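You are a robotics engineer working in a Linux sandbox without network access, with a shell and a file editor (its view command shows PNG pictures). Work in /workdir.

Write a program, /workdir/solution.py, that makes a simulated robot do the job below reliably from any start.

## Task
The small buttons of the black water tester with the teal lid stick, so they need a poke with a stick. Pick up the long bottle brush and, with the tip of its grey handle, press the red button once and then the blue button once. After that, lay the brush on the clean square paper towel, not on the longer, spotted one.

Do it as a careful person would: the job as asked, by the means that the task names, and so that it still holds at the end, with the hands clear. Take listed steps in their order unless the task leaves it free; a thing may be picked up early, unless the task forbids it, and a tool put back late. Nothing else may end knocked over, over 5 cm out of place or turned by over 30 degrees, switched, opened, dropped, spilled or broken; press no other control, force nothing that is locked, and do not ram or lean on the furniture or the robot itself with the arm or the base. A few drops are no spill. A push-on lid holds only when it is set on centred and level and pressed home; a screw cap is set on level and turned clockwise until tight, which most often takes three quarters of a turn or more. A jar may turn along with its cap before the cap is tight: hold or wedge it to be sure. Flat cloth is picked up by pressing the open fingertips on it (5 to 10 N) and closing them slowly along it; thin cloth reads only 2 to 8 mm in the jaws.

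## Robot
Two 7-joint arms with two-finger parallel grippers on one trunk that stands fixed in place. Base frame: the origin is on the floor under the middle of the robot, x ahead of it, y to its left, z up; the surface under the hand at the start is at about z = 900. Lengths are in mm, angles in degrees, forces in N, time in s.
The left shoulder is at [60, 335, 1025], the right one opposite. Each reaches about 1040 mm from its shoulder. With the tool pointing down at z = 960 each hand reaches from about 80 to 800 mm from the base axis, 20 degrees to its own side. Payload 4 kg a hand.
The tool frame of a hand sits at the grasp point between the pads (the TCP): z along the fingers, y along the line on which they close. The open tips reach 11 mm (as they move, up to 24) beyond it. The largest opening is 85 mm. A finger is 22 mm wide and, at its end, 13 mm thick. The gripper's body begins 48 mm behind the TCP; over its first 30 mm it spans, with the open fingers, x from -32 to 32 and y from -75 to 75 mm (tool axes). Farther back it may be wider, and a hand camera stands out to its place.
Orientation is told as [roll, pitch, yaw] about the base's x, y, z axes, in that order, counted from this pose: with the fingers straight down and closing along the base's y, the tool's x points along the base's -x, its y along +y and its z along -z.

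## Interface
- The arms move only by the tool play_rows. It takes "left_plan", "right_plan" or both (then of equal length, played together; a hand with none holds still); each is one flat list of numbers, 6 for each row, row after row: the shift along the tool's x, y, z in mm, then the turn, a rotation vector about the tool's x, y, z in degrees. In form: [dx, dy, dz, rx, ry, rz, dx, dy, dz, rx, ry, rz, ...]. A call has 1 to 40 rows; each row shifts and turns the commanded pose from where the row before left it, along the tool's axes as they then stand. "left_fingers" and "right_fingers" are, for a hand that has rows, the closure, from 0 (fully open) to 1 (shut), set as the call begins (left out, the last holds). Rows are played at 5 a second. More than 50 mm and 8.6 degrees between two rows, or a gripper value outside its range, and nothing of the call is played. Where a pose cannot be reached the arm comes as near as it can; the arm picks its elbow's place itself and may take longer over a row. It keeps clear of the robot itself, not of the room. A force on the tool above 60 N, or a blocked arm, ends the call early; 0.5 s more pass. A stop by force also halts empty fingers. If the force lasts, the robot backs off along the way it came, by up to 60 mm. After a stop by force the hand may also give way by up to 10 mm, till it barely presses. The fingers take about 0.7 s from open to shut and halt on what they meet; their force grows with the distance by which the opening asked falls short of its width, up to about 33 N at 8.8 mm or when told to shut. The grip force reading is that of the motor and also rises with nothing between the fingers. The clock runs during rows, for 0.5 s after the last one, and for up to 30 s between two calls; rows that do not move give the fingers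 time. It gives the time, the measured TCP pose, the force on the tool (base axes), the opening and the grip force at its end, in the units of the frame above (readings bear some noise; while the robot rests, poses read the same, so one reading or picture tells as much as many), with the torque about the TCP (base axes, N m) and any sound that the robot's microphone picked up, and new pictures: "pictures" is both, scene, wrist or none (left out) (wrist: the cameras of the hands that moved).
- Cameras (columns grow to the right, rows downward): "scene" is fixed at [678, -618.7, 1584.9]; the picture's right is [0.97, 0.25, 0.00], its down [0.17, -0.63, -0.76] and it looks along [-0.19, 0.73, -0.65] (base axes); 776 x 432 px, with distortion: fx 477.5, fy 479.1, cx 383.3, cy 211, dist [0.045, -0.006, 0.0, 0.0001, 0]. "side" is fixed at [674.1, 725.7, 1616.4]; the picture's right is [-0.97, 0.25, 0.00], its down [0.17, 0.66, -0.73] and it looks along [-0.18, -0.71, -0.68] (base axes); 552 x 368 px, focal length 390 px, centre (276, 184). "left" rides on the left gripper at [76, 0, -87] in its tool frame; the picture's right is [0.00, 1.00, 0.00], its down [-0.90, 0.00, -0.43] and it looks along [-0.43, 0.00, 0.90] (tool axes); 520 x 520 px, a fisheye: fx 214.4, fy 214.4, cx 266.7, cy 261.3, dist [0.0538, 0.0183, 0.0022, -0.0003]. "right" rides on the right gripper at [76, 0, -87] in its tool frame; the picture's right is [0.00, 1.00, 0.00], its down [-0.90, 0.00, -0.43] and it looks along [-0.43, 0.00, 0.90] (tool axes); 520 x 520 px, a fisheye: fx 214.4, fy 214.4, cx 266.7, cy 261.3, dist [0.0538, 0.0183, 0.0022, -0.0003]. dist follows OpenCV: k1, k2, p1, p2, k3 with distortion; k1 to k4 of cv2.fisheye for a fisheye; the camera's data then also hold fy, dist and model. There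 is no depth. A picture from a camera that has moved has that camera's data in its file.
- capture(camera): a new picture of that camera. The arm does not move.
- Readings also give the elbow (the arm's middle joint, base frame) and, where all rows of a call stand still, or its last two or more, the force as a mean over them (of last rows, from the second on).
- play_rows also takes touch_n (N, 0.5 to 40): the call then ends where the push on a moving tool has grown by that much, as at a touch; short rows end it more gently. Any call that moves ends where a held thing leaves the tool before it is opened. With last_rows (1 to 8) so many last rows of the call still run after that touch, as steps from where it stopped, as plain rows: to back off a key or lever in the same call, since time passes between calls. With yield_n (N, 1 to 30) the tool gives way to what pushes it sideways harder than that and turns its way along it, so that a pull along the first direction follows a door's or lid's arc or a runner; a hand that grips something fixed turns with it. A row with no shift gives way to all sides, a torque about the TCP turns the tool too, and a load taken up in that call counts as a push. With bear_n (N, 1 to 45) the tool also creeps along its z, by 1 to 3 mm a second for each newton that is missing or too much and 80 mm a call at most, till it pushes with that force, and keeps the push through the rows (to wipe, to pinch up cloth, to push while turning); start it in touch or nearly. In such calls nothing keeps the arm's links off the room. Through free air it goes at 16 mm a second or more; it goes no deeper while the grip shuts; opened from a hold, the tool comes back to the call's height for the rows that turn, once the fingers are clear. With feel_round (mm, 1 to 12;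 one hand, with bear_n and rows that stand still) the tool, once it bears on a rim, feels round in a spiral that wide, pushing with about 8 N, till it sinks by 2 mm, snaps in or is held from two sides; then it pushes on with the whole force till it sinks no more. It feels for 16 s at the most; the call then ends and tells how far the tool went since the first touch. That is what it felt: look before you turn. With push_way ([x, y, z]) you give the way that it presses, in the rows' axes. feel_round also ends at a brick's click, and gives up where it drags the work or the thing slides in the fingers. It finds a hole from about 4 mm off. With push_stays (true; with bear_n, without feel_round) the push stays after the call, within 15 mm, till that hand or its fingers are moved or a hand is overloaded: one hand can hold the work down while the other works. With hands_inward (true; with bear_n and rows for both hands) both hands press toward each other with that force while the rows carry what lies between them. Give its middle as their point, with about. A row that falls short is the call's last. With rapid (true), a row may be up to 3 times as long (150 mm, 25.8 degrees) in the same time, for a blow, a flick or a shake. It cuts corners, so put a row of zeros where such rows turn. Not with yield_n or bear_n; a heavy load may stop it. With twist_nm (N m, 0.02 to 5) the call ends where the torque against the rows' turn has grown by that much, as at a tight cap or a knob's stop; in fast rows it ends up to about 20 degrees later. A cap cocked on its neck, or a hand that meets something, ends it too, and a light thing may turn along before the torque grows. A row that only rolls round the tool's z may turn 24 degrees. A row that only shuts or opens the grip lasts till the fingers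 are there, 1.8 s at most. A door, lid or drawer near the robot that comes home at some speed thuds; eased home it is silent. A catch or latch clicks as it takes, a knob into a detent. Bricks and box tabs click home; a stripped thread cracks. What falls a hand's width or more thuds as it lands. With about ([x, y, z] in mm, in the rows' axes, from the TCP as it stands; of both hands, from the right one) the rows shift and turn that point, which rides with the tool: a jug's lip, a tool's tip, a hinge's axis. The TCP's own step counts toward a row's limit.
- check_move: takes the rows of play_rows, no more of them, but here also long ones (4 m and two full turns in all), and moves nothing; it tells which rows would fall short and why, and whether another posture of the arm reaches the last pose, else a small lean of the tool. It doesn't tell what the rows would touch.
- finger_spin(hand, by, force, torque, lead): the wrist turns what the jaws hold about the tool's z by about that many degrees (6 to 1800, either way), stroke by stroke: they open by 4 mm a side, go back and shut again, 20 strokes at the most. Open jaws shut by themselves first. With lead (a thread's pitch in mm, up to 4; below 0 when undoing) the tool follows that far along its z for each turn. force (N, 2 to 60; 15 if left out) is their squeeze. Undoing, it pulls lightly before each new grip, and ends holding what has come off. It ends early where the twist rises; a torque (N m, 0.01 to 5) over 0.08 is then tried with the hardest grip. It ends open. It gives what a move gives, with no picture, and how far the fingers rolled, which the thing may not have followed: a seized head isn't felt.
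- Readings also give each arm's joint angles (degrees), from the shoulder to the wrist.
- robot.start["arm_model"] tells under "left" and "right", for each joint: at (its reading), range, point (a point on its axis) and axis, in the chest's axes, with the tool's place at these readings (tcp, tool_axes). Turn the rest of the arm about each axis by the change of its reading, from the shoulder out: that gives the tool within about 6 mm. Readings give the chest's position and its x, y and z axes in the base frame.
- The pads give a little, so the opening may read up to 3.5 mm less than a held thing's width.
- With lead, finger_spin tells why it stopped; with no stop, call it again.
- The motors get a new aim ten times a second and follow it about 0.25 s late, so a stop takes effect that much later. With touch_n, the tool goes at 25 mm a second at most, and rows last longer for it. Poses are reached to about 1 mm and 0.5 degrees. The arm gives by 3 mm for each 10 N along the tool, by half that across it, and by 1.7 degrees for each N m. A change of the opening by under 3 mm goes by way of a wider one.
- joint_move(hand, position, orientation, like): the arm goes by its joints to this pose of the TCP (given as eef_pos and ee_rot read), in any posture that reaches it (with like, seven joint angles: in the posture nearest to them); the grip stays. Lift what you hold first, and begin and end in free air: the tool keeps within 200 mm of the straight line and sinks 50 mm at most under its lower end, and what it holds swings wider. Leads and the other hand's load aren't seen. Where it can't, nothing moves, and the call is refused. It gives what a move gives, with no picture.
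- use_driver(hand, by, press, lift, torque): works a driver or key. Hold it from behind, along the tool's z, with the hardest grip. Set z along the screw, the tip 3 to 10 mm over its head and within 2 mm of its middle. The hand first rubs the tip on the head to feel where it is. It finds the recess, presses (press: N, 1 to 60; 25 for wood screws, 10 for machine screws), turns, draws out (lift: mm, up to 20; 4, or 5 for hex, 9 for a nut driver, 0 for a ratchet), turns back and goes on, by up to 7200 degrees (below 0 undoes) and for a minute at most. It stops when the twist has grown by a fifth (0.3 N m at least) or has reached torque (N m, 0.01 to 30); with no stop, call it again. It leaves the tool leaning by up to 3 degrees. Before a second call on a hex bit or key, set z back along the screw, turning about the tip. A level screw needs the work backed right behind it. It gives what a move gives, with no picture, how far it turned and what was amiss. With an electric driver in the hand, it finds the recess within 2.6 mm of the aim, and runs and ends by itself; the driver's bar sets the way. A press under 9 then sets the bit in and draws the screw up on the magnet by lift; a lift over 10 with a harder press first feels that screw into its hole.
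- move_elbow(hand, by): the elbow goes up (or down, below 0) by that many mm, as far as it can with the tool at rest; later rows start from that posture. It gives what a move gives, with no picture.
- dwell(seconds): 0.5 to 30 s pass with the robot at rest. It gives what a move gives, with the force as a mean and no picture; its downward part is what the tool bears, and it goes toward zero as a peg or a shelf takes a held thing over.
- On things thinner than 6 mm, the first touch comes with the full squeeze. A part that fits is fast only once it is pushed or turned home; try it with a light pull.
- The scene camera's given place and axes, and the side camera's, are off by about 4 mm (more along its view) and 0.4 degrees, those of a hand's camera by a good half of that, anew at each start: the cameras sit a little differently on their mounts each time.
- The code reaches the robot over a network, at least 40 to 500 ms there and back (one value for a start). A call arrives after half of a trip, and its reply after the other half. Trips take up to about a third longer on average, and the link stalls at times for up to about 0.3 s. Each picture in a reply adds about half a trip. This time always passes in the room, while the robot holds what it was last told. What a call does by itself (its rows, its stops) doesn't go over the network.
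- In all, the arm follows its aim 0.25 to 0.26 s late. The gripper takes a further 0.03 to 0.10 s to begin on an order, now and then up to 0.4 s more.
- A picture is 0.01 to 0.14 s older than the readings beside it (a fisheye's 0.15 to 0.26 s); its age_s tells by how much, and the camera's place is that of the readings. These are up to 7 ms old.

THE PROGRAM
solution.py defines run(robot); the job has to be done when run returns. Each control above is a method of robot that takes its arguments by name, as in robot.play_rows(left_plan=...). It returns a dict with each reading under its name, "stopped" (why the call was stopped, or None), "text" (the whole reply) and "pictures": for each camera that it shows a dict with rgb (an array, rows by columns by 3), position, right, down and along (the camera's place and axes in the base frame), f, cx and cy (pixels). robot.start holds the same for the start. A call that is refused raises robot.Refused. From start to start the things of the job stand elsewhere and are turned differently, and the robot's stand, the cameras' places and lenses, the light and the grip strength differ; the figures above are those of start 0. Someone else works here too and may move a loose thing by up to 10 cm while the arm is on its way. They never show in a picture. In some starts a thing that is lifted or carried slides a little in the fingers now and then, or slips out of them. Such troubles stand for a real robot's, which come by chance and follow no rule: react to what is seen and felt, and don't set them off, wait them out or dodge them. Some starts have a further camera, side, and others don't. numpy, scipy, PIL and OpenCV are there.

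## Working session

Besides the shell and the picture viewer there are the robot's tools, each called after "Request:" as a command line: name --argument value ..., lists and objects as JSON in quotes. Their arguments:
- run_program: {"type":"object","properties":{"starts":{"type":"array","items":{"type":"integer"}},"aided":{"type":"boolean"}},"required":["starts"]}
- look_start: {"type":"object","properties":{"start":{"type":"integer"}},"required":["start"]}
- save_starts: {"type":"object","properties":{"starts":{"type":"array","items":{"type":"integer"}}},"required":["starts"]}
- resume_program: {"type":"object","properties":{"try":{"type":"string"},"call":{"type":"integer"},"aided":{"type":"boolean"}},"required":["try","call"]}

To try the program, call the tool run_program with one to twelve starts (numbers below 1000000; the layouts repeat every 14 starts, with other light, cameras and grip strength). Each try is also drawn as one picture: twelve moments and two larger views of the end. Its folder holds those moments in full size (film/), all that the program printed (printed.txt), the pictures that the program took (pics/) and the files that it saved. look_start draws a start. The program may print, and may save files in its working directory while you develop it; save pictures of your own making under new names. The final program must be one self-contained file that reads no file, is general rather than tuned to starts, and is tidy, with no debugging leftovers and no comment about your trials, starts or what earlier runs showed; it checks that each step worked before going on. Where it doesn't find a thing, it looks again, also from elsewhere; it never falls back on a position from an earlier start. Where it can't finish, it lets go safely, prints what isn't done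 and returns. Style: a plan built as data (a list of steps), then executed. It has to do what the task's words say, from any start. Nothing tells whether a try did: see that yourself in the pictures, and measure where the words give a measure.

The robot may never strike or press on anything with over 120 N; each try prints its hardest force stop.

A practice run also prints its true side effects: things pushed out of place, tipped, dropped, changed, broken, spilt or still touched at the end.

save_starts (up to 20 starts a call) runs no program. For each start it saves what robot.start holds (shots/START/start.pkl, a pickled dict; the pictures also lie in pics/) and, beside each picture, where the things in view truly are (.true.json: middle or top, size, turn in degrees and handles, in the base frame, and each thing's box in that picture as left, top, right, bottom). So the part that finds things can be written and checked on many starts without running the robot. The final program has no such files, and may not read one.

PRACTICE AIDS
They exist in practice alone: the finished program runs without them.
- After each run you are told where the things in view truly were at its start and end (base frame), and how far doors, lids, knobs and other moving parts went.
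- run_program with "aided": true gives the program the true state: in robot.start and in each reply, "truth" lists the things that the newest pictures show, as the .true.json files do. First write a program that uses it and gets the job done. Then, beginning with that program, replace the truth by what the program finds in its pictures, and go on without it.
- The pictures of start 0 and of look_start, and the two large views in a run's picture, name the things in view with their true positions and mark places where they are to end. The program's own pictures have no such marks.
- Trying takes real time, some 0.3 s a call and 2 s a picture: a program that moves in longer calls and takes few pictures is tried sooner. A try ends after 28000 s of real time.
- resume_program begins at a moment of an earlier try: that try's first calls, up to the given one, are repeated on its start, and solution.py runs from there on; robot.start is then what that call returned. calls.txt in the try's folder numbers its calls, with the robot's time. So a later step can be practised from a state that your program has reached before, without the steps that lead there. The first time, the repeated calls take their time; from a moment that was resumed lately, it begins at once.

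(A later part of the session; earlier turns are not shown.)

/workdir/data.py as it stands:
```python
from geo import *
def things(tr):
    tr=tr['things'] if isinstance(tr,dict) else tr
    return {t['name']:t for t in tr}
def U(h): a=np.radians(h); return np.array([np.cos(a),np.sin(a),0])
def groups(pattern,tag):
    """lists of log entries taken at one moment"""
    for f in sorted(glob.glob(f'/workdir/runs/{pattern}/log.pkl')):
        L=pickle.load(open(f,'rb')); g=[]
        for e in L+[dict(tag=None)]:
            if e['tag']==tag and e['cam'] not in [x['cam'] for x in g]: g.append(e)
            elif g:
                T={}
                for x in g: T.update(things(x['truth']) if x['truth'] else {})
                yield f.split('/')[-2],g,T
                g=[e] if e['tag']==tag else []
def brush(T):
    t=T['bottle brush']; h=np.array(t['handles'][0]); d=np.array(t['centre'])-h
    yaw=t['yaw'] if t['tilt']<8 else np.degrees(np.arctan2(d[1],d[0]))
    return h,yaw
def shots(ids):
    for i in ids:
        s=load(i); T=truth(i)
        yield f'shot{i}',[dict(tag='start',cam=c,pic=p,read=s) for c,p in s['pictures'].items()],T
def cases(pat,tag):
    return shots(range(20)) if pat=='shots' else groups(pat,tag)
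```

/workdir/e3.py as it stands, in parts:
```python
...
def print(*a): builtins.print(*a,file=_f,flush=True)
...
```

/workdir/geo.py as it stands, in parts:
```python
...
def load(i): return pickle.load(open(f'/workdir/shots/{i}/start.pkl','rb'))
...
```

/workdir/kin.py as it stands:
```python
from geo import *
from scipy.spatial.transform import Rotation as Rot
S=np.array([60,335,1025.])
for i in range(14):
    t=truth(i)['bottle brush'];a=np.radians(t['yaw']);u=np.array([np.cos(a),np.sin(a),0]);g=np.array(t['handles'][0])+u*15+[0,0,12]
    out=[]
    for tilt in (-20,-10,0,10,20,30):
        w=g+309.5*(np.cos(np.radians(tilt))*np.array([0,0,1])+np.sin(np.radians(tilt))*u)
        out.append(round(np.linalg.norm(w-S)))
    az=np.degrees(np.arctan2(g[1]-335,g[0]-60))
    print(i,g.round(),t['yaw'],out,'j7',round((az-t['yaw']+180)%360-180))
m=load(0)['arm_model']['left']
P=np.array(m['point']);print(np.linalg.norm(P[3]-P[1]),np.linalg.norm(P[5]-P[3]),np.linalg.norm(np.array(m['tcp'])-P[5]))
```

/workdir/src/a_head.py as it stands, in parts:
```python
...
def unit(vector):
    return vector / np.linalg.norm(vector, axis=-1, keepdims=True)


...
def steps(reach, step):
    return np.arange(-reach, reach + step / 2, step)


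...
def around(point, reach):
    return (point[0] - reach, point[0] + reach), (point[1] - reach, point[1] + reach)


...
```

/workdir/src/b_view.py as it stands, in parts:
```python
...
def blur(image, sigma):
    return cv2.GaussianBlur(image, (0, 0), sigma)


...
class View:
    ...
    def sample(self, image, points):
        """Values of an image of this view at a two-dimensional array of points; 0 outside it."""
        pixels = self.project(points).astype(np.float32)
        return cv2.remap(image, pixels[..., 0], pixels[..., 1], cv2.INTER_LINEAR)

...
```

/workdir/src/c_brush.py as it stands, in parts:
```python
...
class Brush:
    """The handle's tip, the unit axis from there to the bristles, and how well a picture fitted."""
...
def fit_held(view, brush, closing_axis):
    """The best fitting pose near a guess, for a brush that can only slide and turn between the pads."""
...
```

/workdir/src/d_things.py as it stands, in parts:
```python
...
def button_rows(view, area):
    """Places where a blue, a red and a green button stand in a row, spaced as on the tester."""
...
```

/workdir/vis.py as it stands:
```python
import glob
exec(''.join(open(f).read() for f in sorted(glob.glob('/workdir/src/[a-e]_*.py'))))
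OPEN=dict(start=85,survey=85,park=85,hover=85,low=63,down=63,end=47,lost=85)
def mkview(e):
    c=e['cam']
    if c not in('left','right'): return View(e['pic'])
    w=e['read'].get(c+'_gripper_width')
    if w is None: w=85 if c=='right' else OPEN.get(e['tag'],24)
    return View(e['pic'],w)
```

View /workdir/z.png

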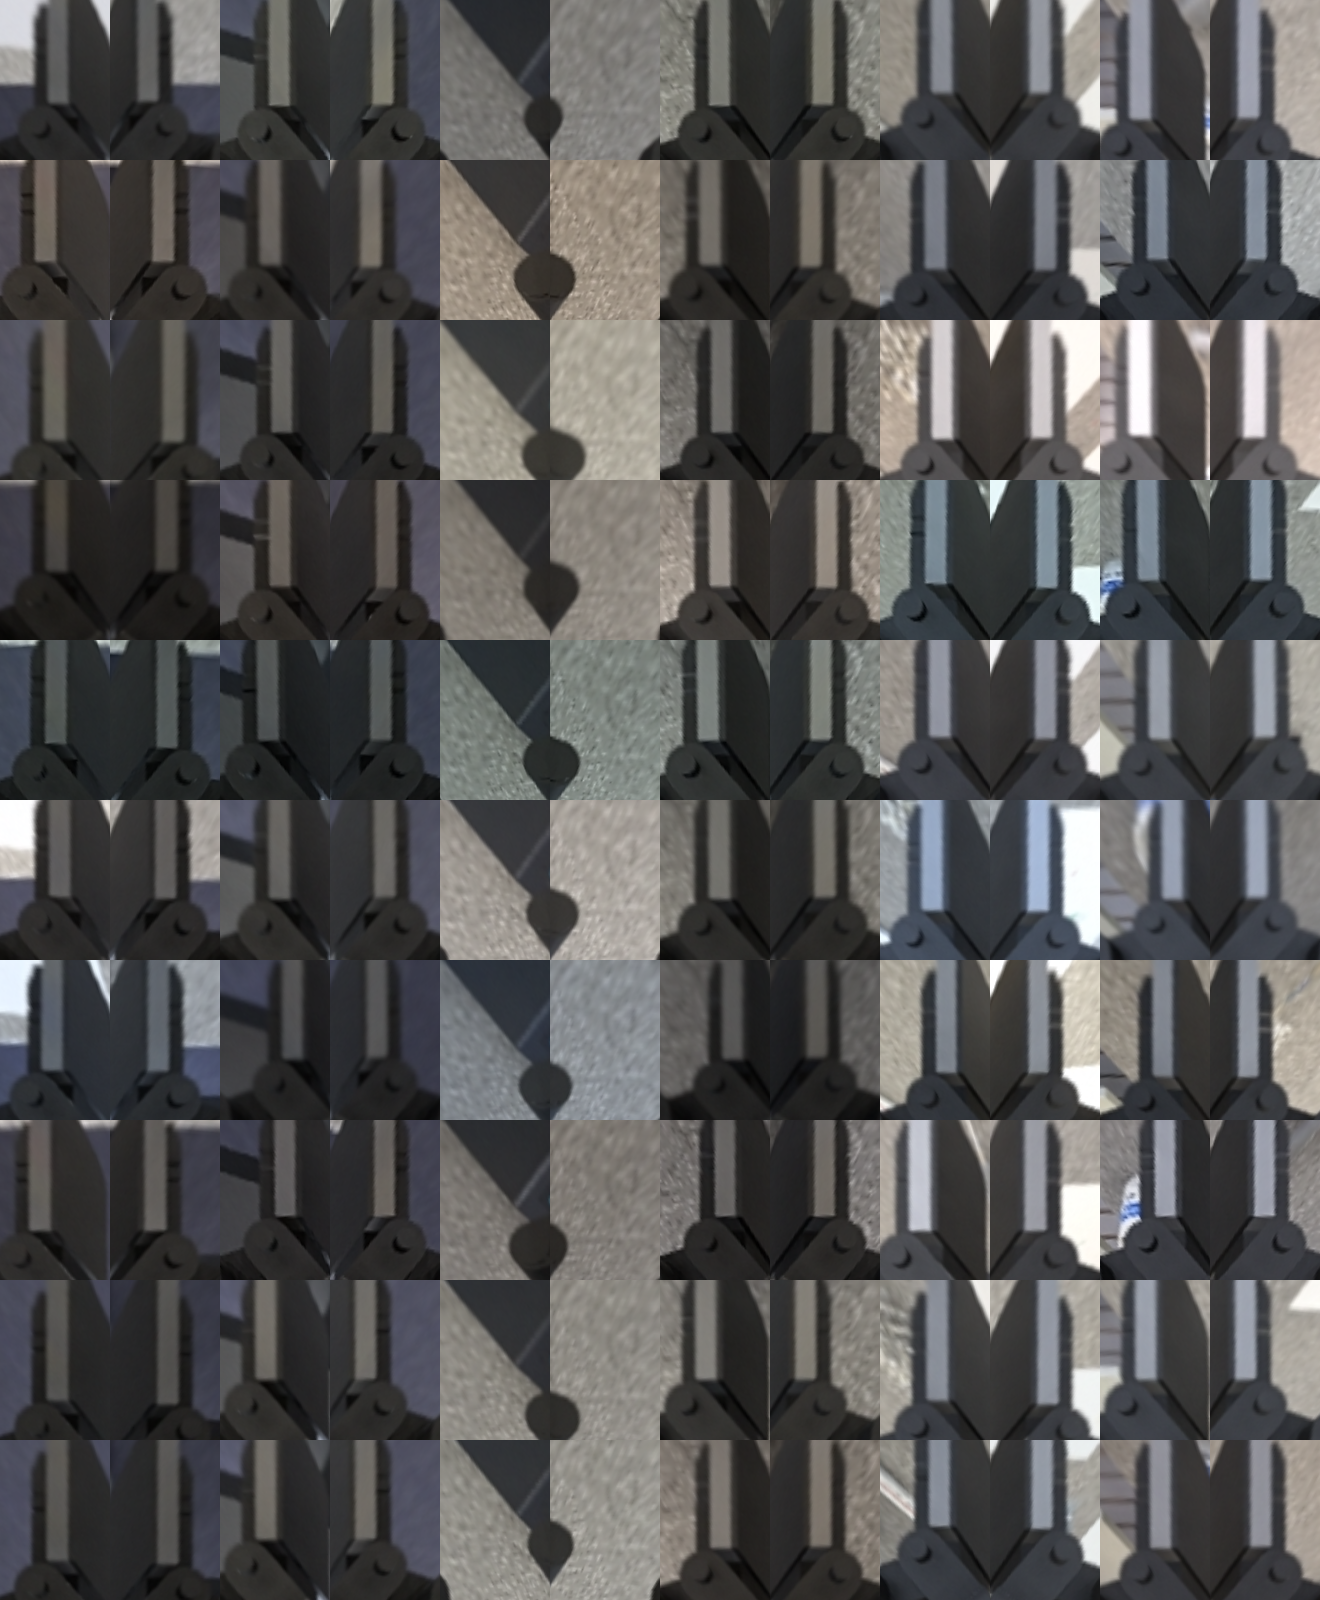

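```bash
cd /workdir && cat > t19.py <<'E'
import sys,time
from data import *
from vis import *
def marks(v):
    Rt=(v.axes.T@v.CAMERA_AXES_IN_TOOL); out=[]
    T=np.zeros((60,40),np.float32); T[:48,10:30]=1; T=blur(T,2.)
    for s in(-1,1):
        y,z=np.meshgrid(s*48+steps(12,.25),np.arange(-6,-38,-.25))
        P=np.dstack([0*y+11,y,z]); im=v.sample(v.tones,v.position+(P-v.CAMERA_IN_TOOL)@Rt.T)[...,0]
        m=cv2.matchTemplate(im,T,cv2.TM_CCOEFF_NORMED); i,j=np.unravel_index(m.argmax(),m.shape)
        out.append(np.r_[P[i+48,j+20],m.max()])
    return np.array(out)
if __name__=='__main__':
  A=[]
  for n,g,T in cases('shots','start'):
    for e in g:
        if e['cam'] in('left','right'): A.append(marks(mkview(e)))
  A=np.array(A); print(A.mean(0).round(2),A.std(0).round(2),A[...,3].min(),(A[:,1,2]-A[:,0,2]).std(), (A[:,1,1]-A[:,0,1]).std())
  M=A.mean(0)[:,:3]; sep=M[1,1]-M[0,1]; mid=M.mean(0)*[1,0,1]; print(sep,mid)
  def off(v):
    m=marks(v)[:,:3]; k=(m[1,1]-m[0,1])/sep; C=v.CAMERA_IN_TOOL
    return mid-(m.mean(0)-C)/k-C
  S={n:[e for e in g if e['cam']=='right'][0] for n,g,T in cases('004_*','survey')}
  for n,g,T in cases('004_*','over'):
    v=mkview(g[0]); L=mkview(g[1]); Rt=(L.axes.T@L.CAMERA_AXES_IN_TOOL); p=L.position-Rt@L.CAMERA_IN_TOOL
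    t=T['bottle brush']; h=np.array(t['handles'][0]); u=unit(np.array(t['centre'])-h); y=Rt[:,1]
    u=Rotation.from_rotvec(-y*np.radians(4.5)).apply(u); tip=h-52*u; red=np.array(T['power button']['handles'][0])
    g0=Brush(p+[0,0,-67]+Rt@[0,0,13.7],UP); o=off(v); s=[n,o.round(1),off(mkview(S[n])).round(1)]
    for c in(0,1):
        if c: v=mkview(g[0]); v.position=v.position+(v.axes.T@v.CAMERA_AXES_IN_TOOL)@o
        f=fit_held(v,g0,y); r=list(button_rows(v,around(red,120)))
        s+=['|',(f.tip-tip).round(1),(r[0].origin-red).round(1)[:2] if r else None]
    print(*s)
E
export OMP_NUM_THREADS=1; python t19.py
```

```text
[[ 11.   -47.72 -26.46   0.95]
 [ 11.    47.07 -26.55   0.96]] [[0.   1.9  2.12 0.02]
 [0.   1.66 2.19 0.01]] 0.8973239660263062 0.41339864235384227 2.16690303197905
94.7875 [ 11.        -0.       -26.503125]
004_start10 [-0.3 -0.4  0. ] [-0.1 -0.5 -0.1] | [-0.4 -1.8 -1. ] [-1.  -0.7] | [-1.7 -0.7 -2. ] [-1.3 -1.3]
004_start10 [-0.3 -0.4  0. ] [-0.1 -0.5 -0.1] | [-0.8 -1.5 -0.7] [ 0.1 -0.7] | [-1.4 -1.  -1.2] [-0.6 -0.7]
004_start11 [ 0.2  2.3 -0.2] [ 0.2  2.3 -0.2] | [-2.7 -1.3 -1.1] [-1.3  1.3] | [-1.4 -2.4 -1.1] [ 0.7 -0. ]
004_start11 [ 0.2  2.3 -0.2] [ 0.2  2.3 -0.2] | [-1.2 -1.9 -0.6] [-0.3  1.7] | [ 0.1 -3.  -0.6] [1.4 0.3]
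004_start12 [ 0.2 -0.5  1.4] [ 0.4 -0.6  1.2] | [-0.9 -1.7 -1.9] [-1.3 -2.3] | [-1.1 -1.6 -1.9] [-0.6 -0.7]
004_start12 [ 0.4 -0.6  1.4] [ 0.4 -0.6  1.2] | [-1.3 -0.4 -1. ] [-0.6 -1.3] | [-1.7 -0.1 -0.6] [-0.3 -0. ]
004_start13 [-0.8 -1.   1.1] [-0.7 -0.9  1. ] | [ 0.8 -1.3  1.3] [ 0.4 -1. ] | [-0.4 -0.3 -2.2] [-0.6 -1. ]
004_start13 [-0.8 -1.   1.1] [-0.7 -0.9  1. ] | [ 1.4  0.1 -0.8] [ 1.  -0.7] | [ 0.6  0.7 -1.8] [-0.3 -0.7]
004_start3 [-1.8  1.2  0.2] [-1.8  1.2  0.2] | [-2.4  0.8  1.8] [0.7 3.3] | [-1.2 -0.1 -0.2] [-0.3  0.3]
004_start3 [-1.8  1.2  0.2] [-1.8  1.2  0.2] | [-1.3 -0.8  1. ] [1.  3.7] | [-0.7 -1.3 -0.9] [0.7 0.7]
004_start4 [-0.7 -0.6 -1.3] [-0.5 -0.7 -1.5] | [-2.5 -0.6 -1.4] [-0.3  1.3] | [-2.9 -0.3 -1.4] [-2.   0.3]
004_start4 [-0.7 -0.6 -1.3] [-0.5 -0.7 -1.5] | [-3.  -1.1 -1.7] [0.  1.7] | [-3.2 -1.  -2.2] [-1.   0.7]
004_start5 [ 3.1 -1.3 -5.1] [ 3.3 -1.4 -5.1] | [ 0.9 -1.9 -6.5] [-2.  -3.7] | [-0.7 -0.5 -3. ] [-2. -2.]
004_start5 [ 3.1 -1.3 -5.1] [ 3.3 -1.4 -5.1] | [-0.6 -0.2 -6. ] [-1.3 -3.7] | [-1.5  0.5 -2.5] [-0.9 -1.7]
004_start7 [ 0.5 -1.3 -3.2] [ 0.5 -1.3 -3.2] | [-1.3 -1.   0.6] [0. 1.] | [-1.8 -0.5  0.6] [-1.6  0.7]
004_start7 [ 0.5 -1.3 -3.2] [ 0.5 -1.3 -3.2] | [-1.2 -2.2 -1.6] None | [-2.4 -1.2 -0.6] None
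004_start8 [ 0.4  3.4 -2. ] [ 0.5  3.5 -2.3] | [-2.2  3.5 -2.1] [-4.   2.3] | [-0.1  1.7 -1.1] [-1.6 -0.7]
004_start8 [ 0.5  3.5 -2.1] [ 0.5  3.5 -2.3] | [-1.9  3.4 -2.7] [-3.3  3. ] | [ 0.3  1.7 -1.7] [-1.   0.3]
004_start9 [ 0.2 -0.3  0.2] [ 0.5 -0.3 -0.1] | [-1.9 -0.6 -2.3] [-1. -0.] | [-2.3 -0.3 -2.2] [-1.   0.3]
004_start9 [ 0.4 -0.4  0. ] [ 0.5 -0.3 -0.1] | [-1.3 -2.8 -1.8] [-0.6  0.3] | [-1.8 -2.3 -1.2] [-0.3  1.3]
```

```bash
cd /workdir && python -c "
from data import *
for i in range(20):
    s=load(i); print(i,s['chest position'],s['chest axes'][0],s['left_eef_pos'],s['right_eef_pos'],s['left_gripper_width'],s['right_gripper_width'],s['left_ee_rot'],list(s['pictures']))
m=load(0)['arm_model']
for h in m: print(h,m[h]['range'],m[h]['point'][:2])
"; python kin.py; grep -h -v '^    ' runs/004_start{3,8}/dev.txt | cut -c1-170 | head -70
```

```text
0 [0.1, -0.0, 1024.8] [1.0, -0.0002, 0.0] [385.4, 250.3, 1175.8] [366.1, -87.2, 1172.2] 85.1 85.0 [0.0, 0.0, 0.0] ['scene', 'right', 'left', 'side']
1 [0.1, 0.1, 1024.9] [1.0, -0.0002, 0.0] [275.9, 255.9, 1248.7] [458.7, -29.3, 1161.4] 85.4 85.1 [0.0, 0.0, 0.0] ['scene', 'right', 'left', 'side']
2 [0.0, -0.1, 1024.8] [1.0, -0.0002, 0.0] [418.2, 190.7, 1129.2] [353.8, -127.8, 1151.0] 85.3 85.4 [0.0, 0.0, 0.0] ['scene', 'right', 'left', 'side']
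3 [-0.1, 0.0, 1024.9] [1.0, -0.0002, 0.0] [357.2, 289.5, 1175.9] [374.7, -32.5, 1181.5] 84.9 85.1 [0.0, -0.1, -0.1] ['scene', 'right', 'left', 'side']
4 [-0.0, 0.0, 1024.6] [1.0, -0.0002, 0.0] [347.0, 301.9, 1160.0] [459.0, -31.9, 1165.4] 85.1 85.1 [0.0, 0.0, 0.0] ['scene', 'right', 'left', 'side']
5 [-0.0, -0.2, 1024.9] [1.0, -0.0002, 0.0] [388.8, 430.0, 1174.7] [459.0, 23.3, 1160.8] 85.0 85.1 [0.0, 0.0, 0.0] ['scene', 'right', 'left', 'side']
6 [0.1, -0.0, 1024.9] [1.0, -0.0002, 0.0] [353.4, 294.4, 1150.8] [374.9, -30.7, 1129.0] 85.2 85.2 [0.0, 0.0, 0.0] ['scene', 'right', 'left', 'side']
7 [-0.1, -0.0, 1024.9] [1.0, -0.0002, 0.0] [350.6, 297.3, 1208.9] [451.4, -88.9, 1129.0] 85.3 84.9 [0.0, 0.0, 0.0] ['scene', 'right', 'left', 'side']
8 [-0.1, -0.0, 1024.7] [1.0, -0.0002, 0.0] [449.5, 430.2, 1129.1] [375.7, -16.0, 1246.9] 85.1 85.3 [0.0, 0.0, 0.0] ['scene', 'right', 'left', 'side']
9 [0.0, -0.0, 1024.9] [1.0, -0.0002, 0.0] [313.9, 207.4, 1222.3] [370.4, -66.3, 1181.9] 85.3 85.4 [0.0, 0.0, 0.0] ['scene', 'right', 'left', 'side']
10 [-0.2, -0.1, 1024.8] [1.0, -0.0002, 0.0] [382.6, 254.7, 1167.4] [371.6, -58.7, 1129.2] 85.2 85.5 [0.0, 0.0, 0.0] ['scene', 'right', 'left', 'side']
11 [-0.0, -0.0, 1024.9] [1.0, -0.0002, 0.0] [305.0, 220.2, 1221.9] [434.9, -149.2, 1128.9] 85.3 85.2 [0.0, 0.0, 0.0] ['scene', 'right', 'left', 'side']
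12 [0.0, 0.2, 1024.9] [1.0, -0.0002, 0.0] [390.9, 241.8, 1156.0] [360.0, -109.9, 1206.4] 85.0 85.3 [0.0, 0.0, 0.0] ['scene', 'right', 'left', 'side']
13 [-0.2, -0.0, 1024.7] [1.0, -0.0002, 0.0] [371.9, 270.2, 1173.6] [451.3, -88.1, 1128.9] 85.1 85.2 [0.0, 0.0, 0.0] ['scene', 'right', 'left', 'side']
14 [0.1, -0.1, 1024.7] [1.0, 0.0, 0.0] [444.0, 313.5, 1129.1] [437.9, -139.4, 1129.1] 85.2 85.3 [0.0, -0.1, 0.0] ['scene', 'right', 'left', 'side']
15 [0.1, 0.1, 1024.8] [1.0, -0.0002, 0.0] [298.1, 229.4, 1245.6] [373.5, -45.7, 1234.2] 85.3 85.4 [0.0, 0.0, 0.0] ['scene', 'right', 'left', 'side']
16 [0.0, -0.1, 1024.6] [1.0, -0.0002, 0.0] [337.2, 166.7, 1199.3] [342.7, -536.1, 1149.6] 85.1 85.0 [0.0, 0.0, 0.0] ['scene', 'right', 'left', 'side']
17 [0.1, 0.0, 1024.7] [1.0, -0.0002, 0.0] [367.1, 276.9, 1209.6] [373.5, -45.2, 1129.0] 85.1 85.1 [0.0, 0.0, 0.0] ['scene', 'right', 'left', 'side']
18 [0.1, -0.0, 1024.7] [1.0, -0.0002, 0.0] [382.8, 254.9, 1129.0] [376.1, -9.0, 1129.2] 85.3 85.3 [0.0, 0.0, 0.0] ['scene', 'right', 'left', 'side']
19 [-0.1, 0.1, 1024.8] [1.0, 0.0, 0.0] [359.8, 407.2, 1182.1] [375.9, 3.9, 1129.3] 85.2 85.2 [0.0, 0.0, 0.0] ['scene', 'right', 'left', 'side']
left [[-175.0, 175.0], [-126.0, 126.0], [-175.0, 175.0], [2.0, 145.0], [-175.0, 175.0], [-117.0, 117.0], [-175.0, 175.0]] [[60.0, 330.0, -128.4], [60.4, 335.4, 0.0]]
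right [[-175.0, 175.0], [-126.0, 126.0], [-175.0, 175.0], [2.0, 145.0], [-175.0, 175.0], [-117.0, 117.0], [-175.0, 175.0]] [[60.0, -330.0, -128.4], [63.3, -334.2, 0.0]]
0 [ 538. -202.  925.] 119.0 [844, 798, 749, 697, 645, 593] j7 -167
1 [587. 152. 925.] 175.0 [688, 644, 596, 546, 494, 443] j7 166
2 [ 553. -213.  925.] 83.0 [833, 800, 766, 732, 699, 668] j7 -131
3 [681. 172. 925.] -159.0 [755, 716, 675, 633, 591, 551] j7 144
4 [ 523. -147.  925.] 115.0 [793, 748, 700, 651, 600, 551] j7 -161
5 [368. 122. 925.] 28.0 [389, 408, 429, 451, 474, 496] j7 -63
6 [429. 221. 925.] -21.0 [339, 391, 439, 485, 528, 566] j7 4
7 [639. 118. 925.] 173.0 [747, 701, 653, 602, 550, 499] j7 166
8 [474. 169. 924.] 11.0 [408, 450, 492, 532, 570, 605] j7 -33
9 [ 485. -154.  925.] 102.0 [767, 725, 681, 635, 590, 545] j7 -151
10 [403. 109. 925.] -84.0 [401, 430, 461, 491, 521, 549] j7 51
11 [612. -66. 925.] -162.0 [773, 744, 713, 683, 654, 627] j7 126
12 [556.  71. 925.] -7.0 [502, 551, 600, 646, 689, 728] j7 -21
13 [678.  13. 925.] -168.0 [805, 767, 728, 688, 648, 610] j7 140
420.7291052446931 314.37231112170167 309.5000161550884
[8.5] home right err=0.5 hp=[14.9 21.9] w=85.1 q=[19 -9 -4 98  3 70 -8]  
[16.2] home left err=0.4 hp=[ 0.3 24.1] w=84.9 q=[ 14  -7  -9  99   9  66 -26]  
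[22.5] park right err=1.9 hp=[45.1 45.1] w=85.1 q=[ 49 -42  64  95  -1  82  61]  
every row is in reach
[29.2] hover left err=0.8 hp=[-159.4  -16. ] w=84.9 q=[ 12  35 -19  61  23  76 128]  
[32.9] low left err=0.3 hp=[-159.3  -15.9] w=64.6 q=[ 11  39 -18  67  25  66 126]  
[37.6] down left err=1.8 hp=[-158.8  -15.9] w=64.6 q=[ 11  43 -16  70  25  59 126]  
[40.6] close left err=0.0 hp=[-158.8  -15.9] w=23.6 q=[ 11  43 -16  70  25  59 126]  
[42.7] lift left err=0.7 hp=[-158.8  -16. ] w=23.6 q=[ 11  42 -16  67  25  63 127]  
[45.1] lift2 left err=0.9 hp=[-158.7  -16. ] w=23.6 q=[ 19  40 -17  54  24  78 124]  
[49.9] turn left err=1.5 hp=[-40.4   0.2] w=23.6 q=[27 27  2 68 -1 84 15]  
[51.8] elbow left err=0.0 hp=[-40.4   0.2] w=23.6 q=[27 27  2 68 -1 84 15]  
[56.0] stage left err=1.8 hp=[-40.   69.2] w=23.6 q=[-44  52 -82 108 -52 -15 103]  
[60.1] watch right err=2.3 hp=[49.9 74.9] w=85.1 q=[145 -66 106  99  -2  -7  67]  
[65.6] over left err=2.2 hp=[-40.   69.2] w=23.6 q=[-18  51 -51  79 -59   2 101]  
[69.3] near left err=0.8 hp=[-39.9  69.2] w=23.6 q=[-19  56 -57  80 -56  -2 103]  
[74.0] touch left err=10.7 hp=[-39.9  69.2] w=23.6 q=[-21  60 -63  81 -58  -7 110] click stopped in row 16 (left hand): the force on the tool changed by as muc
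   F [-0.5, 0.7, 1.2] tipz 965.6
[76.2] off left err=0.9 hp=[-40.   69.3] w=23.6 q=[-16  51 -49  79 -65   3 105]  
[78.9] over left err=1.1 hp=[-40.   69.2] w=23.6 q=[-22  50 -50  80 -63   7 105]  
[82.6] near left err=1.1 hp=[-39.9  69.2] w=23.6 q=[-24  55 -56  81 -62   2 109]  
[87.2] touch left err=10.7 hp=[-40.   69.6] w=23.6 q=[-26  59 -61  82 -59  -1 111] click stopped in row 15 (left hand): the force on the tool changed by as muc
   F [-0.7, -0.5, 1.0] tipz 965.6
[90.1] off left err=1.7 hp=[-40.   68.6] w=23.6 q=[-20  49 -46  80 -62   9 102]  
[92.5] away left err=0.9 hp=[-40.   69.2] w=23.6 q=[-45  54 -83 107 -56 -16 106]  
[96.3] park right err=1.9 hp=[54.9 49.8] w=85.1 q=[ 70 -27  45 120 -12  37  41]  
[100.6] towel left err=0.7 hp=[-48.2   0. ] w=23.6 q=[ -9  13 -14  88   3  80  44]  
[106.7] overtowel left err=0.4 hp=[-48.1 -15.7] w=23.6 q=[-10  22  -9  96  16  73  44]  
[112.5] set left err=4.3 hp=[-48.2 -16.1] w=23.6 q=[-10  25  -8 100  18  66  41]  stopped in row 18 (left hand): the force on the tool changed by as muc
[115.3] open left err=0.0 hp=[-48.2 -16.1] w=46.6 q=[-10  25  -8 100  18  66  41]  
[117.2] up left err=1.8 hp=[-47.6   0.4] w=46.6 q=[-21  10  -9  82   1  88  60]  
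[8.1] home right err=0.4 hp=[15.3 22.1] w=85.3 q=[17 -9 -5 98  2 69 -7]  
[15.7] home left err=0.3 hp=[ 0.2 24.2] w=85.1 q=[ 17  -8  -7  99  10  66 -26]  
[19.7] park right err=2.2 hp=[45.3 44.9] w=85.3 q=[ 49 -41  65  94  -2  82  63]  
every row is in reach
[21.8] hover left err=1.1 hp=[ 10.9 -16.1] w=85.1 q=[ 11  35  -6  58  -4 101 -28]  
[24.2] low left err=1.6 hp=[ 10.9 -16.1] w=64.4 q=[ 12  34  -7  74  -4  86 -28]  
[28.0] down left err=1.0 hp=[ 10.9 -16. ] w=64.4 q=[ 12  36  -7  82  -4  76 -27]  
[30.5] close left err=0.0 hp=[ 10.9 -15.9] w=24.1 q=[ 12  36  -7  82  -4  76 -27]  
[31.9] lift left err=0.9 hp=[ 10.9 -15.9] w=24.1 q=[ 12  34  -7  80  -4  80 -28]  
[33.5] lift2 left err=1.7 hp=[ 11.  -15.7] w=0.0 q=[ 20  39  -7  53  -5 101 -36]  
LOST lift2 [512.5, 95.5, 1039.3]
[37.7] clear left err=1.1 hp=[ 11.  -15.5] w=85.0 q=[ 18  41 -12  34  -2 117 -40]  
[42.0] home right err=0.4 hp=[15.3 21.9] w=85.3 q=[21 -9 -2 98  3 70 -8]  
[45.7] home left err=0.2 hp=[ 0.2 23.9] w=85.0 q=[ 12  -7 -11  99   9  67 -25]  
[49.6] park right err=3.9 hp=[44.9 45.5] w=85.3 q=[ 50 -44  63  95   0  81  59]  
every row is in reach
[52.0] hover left err=1.2 hp=[ 26.3 -16.1] w=85.0 q=[ 12  37  -8  56  -7  99 -45]  
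[54.4] low left err=1.0 hp=[ 26.2 -16.2] w=64.5 q=[ 13  36  -8  70  -7  85 -44]  
[58.3] down left err=0.8 hp=[ 26.2 -16.2] w=64.5 q=[ 14  38  -8  78  -7  76 -44]  
[60.8] close left err=0.0 hp=[ 26.3 -15.7] w=24.0 q=[ 14  37  -8  78  -7  76 -44]  
[62.2] lift left err=1.0 hp=[ 26.3 -15.8] w=24.0 q=[ 14  36  -8  76  -7  79 -45]  
[63.8] lift2 left err=1.5 hp=[ 26.3 -15.8] w=24.0 q=[ 19  40  -8  52  -8  98 -52]  
[66.6] turn left err=1.1 hp=[-40.1  -0.1] w=24.0 q=[ 10  33 -18  61  10  88  14]  
[67.7] elbow left err=0.0 hp=[-40.   -0.1] w=24.0 q=[ 10  33 -18  61  10  88  14]  
[70.5] stage left err=1.2 hp=[-40.1  69.2] w=24.0 q=[-44  49 -70  98 -25   2  75]  
[75.3] watch right err=2.9 hp=[50.1 74.8] w=85.3 q=[155 -67 110  86   1  -4  62]  
[79.3] over left err=0.9 hp=[-40.2  69.1] w=23.4 q=[-19  56 -50  67 -24  12  68]  
[81.5] near left err=1.2 hp=[-39.7  69.6] w=23.4 q=[-20  58 -52  69 -23   9  71]  
[85.4] touch left err=11.7 hp=[-40.2  69.1] w=23.4 q=[-20  60 -53  69 -22   8  71] click stopped in row 16 (left hand): the force on the tool changed by as muc
   F [-0.1, -0.7, 1.7] tipz 966.6
[86.8] off left err=1.0 hp=[-40.2  69. ] w=23.4 q=[-18  55 -49  67 -23  13  67]  
[88.2] over left err=1.3 hp=[-39.5  69.5] w=23.4 q=[-24  57 -53  69 -22  13  70]  
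[90.5] near left err=1.0 hp=[-40.   69.4] w=23.4 q=[-25  59 -55  69 -21  13  72]  
[94.2] touch left err=11.9 hp=[-40.1  69. ] w=23.4 q=[-25  60 -55  70 -20  11  73] click stopped in row 15 (left hand): the force on the tool changed by as muc
   F [-1.0, 0.1, 1.4] tipz 966.8
[95.7] off left err=0.3 hp=[-40.1  69.1] w=23.4 q=[-24  56 -52  67 -21  15  69]  
[97.3] away left err=0.8 hp=[-40.   69.3] w=23.4 q=[-44  49 -70  98 -21   2  71]  
[100.9] park right err=4.5 hp=[55.1 50. ] w=85.3 q=[ 72 -28  46 120  -9  37  38]  
[103.7] towel left err=1.4 hp=[-48.   -0.1] w=23.4 q=[-26  22 -32  77  12  83  43]  
```

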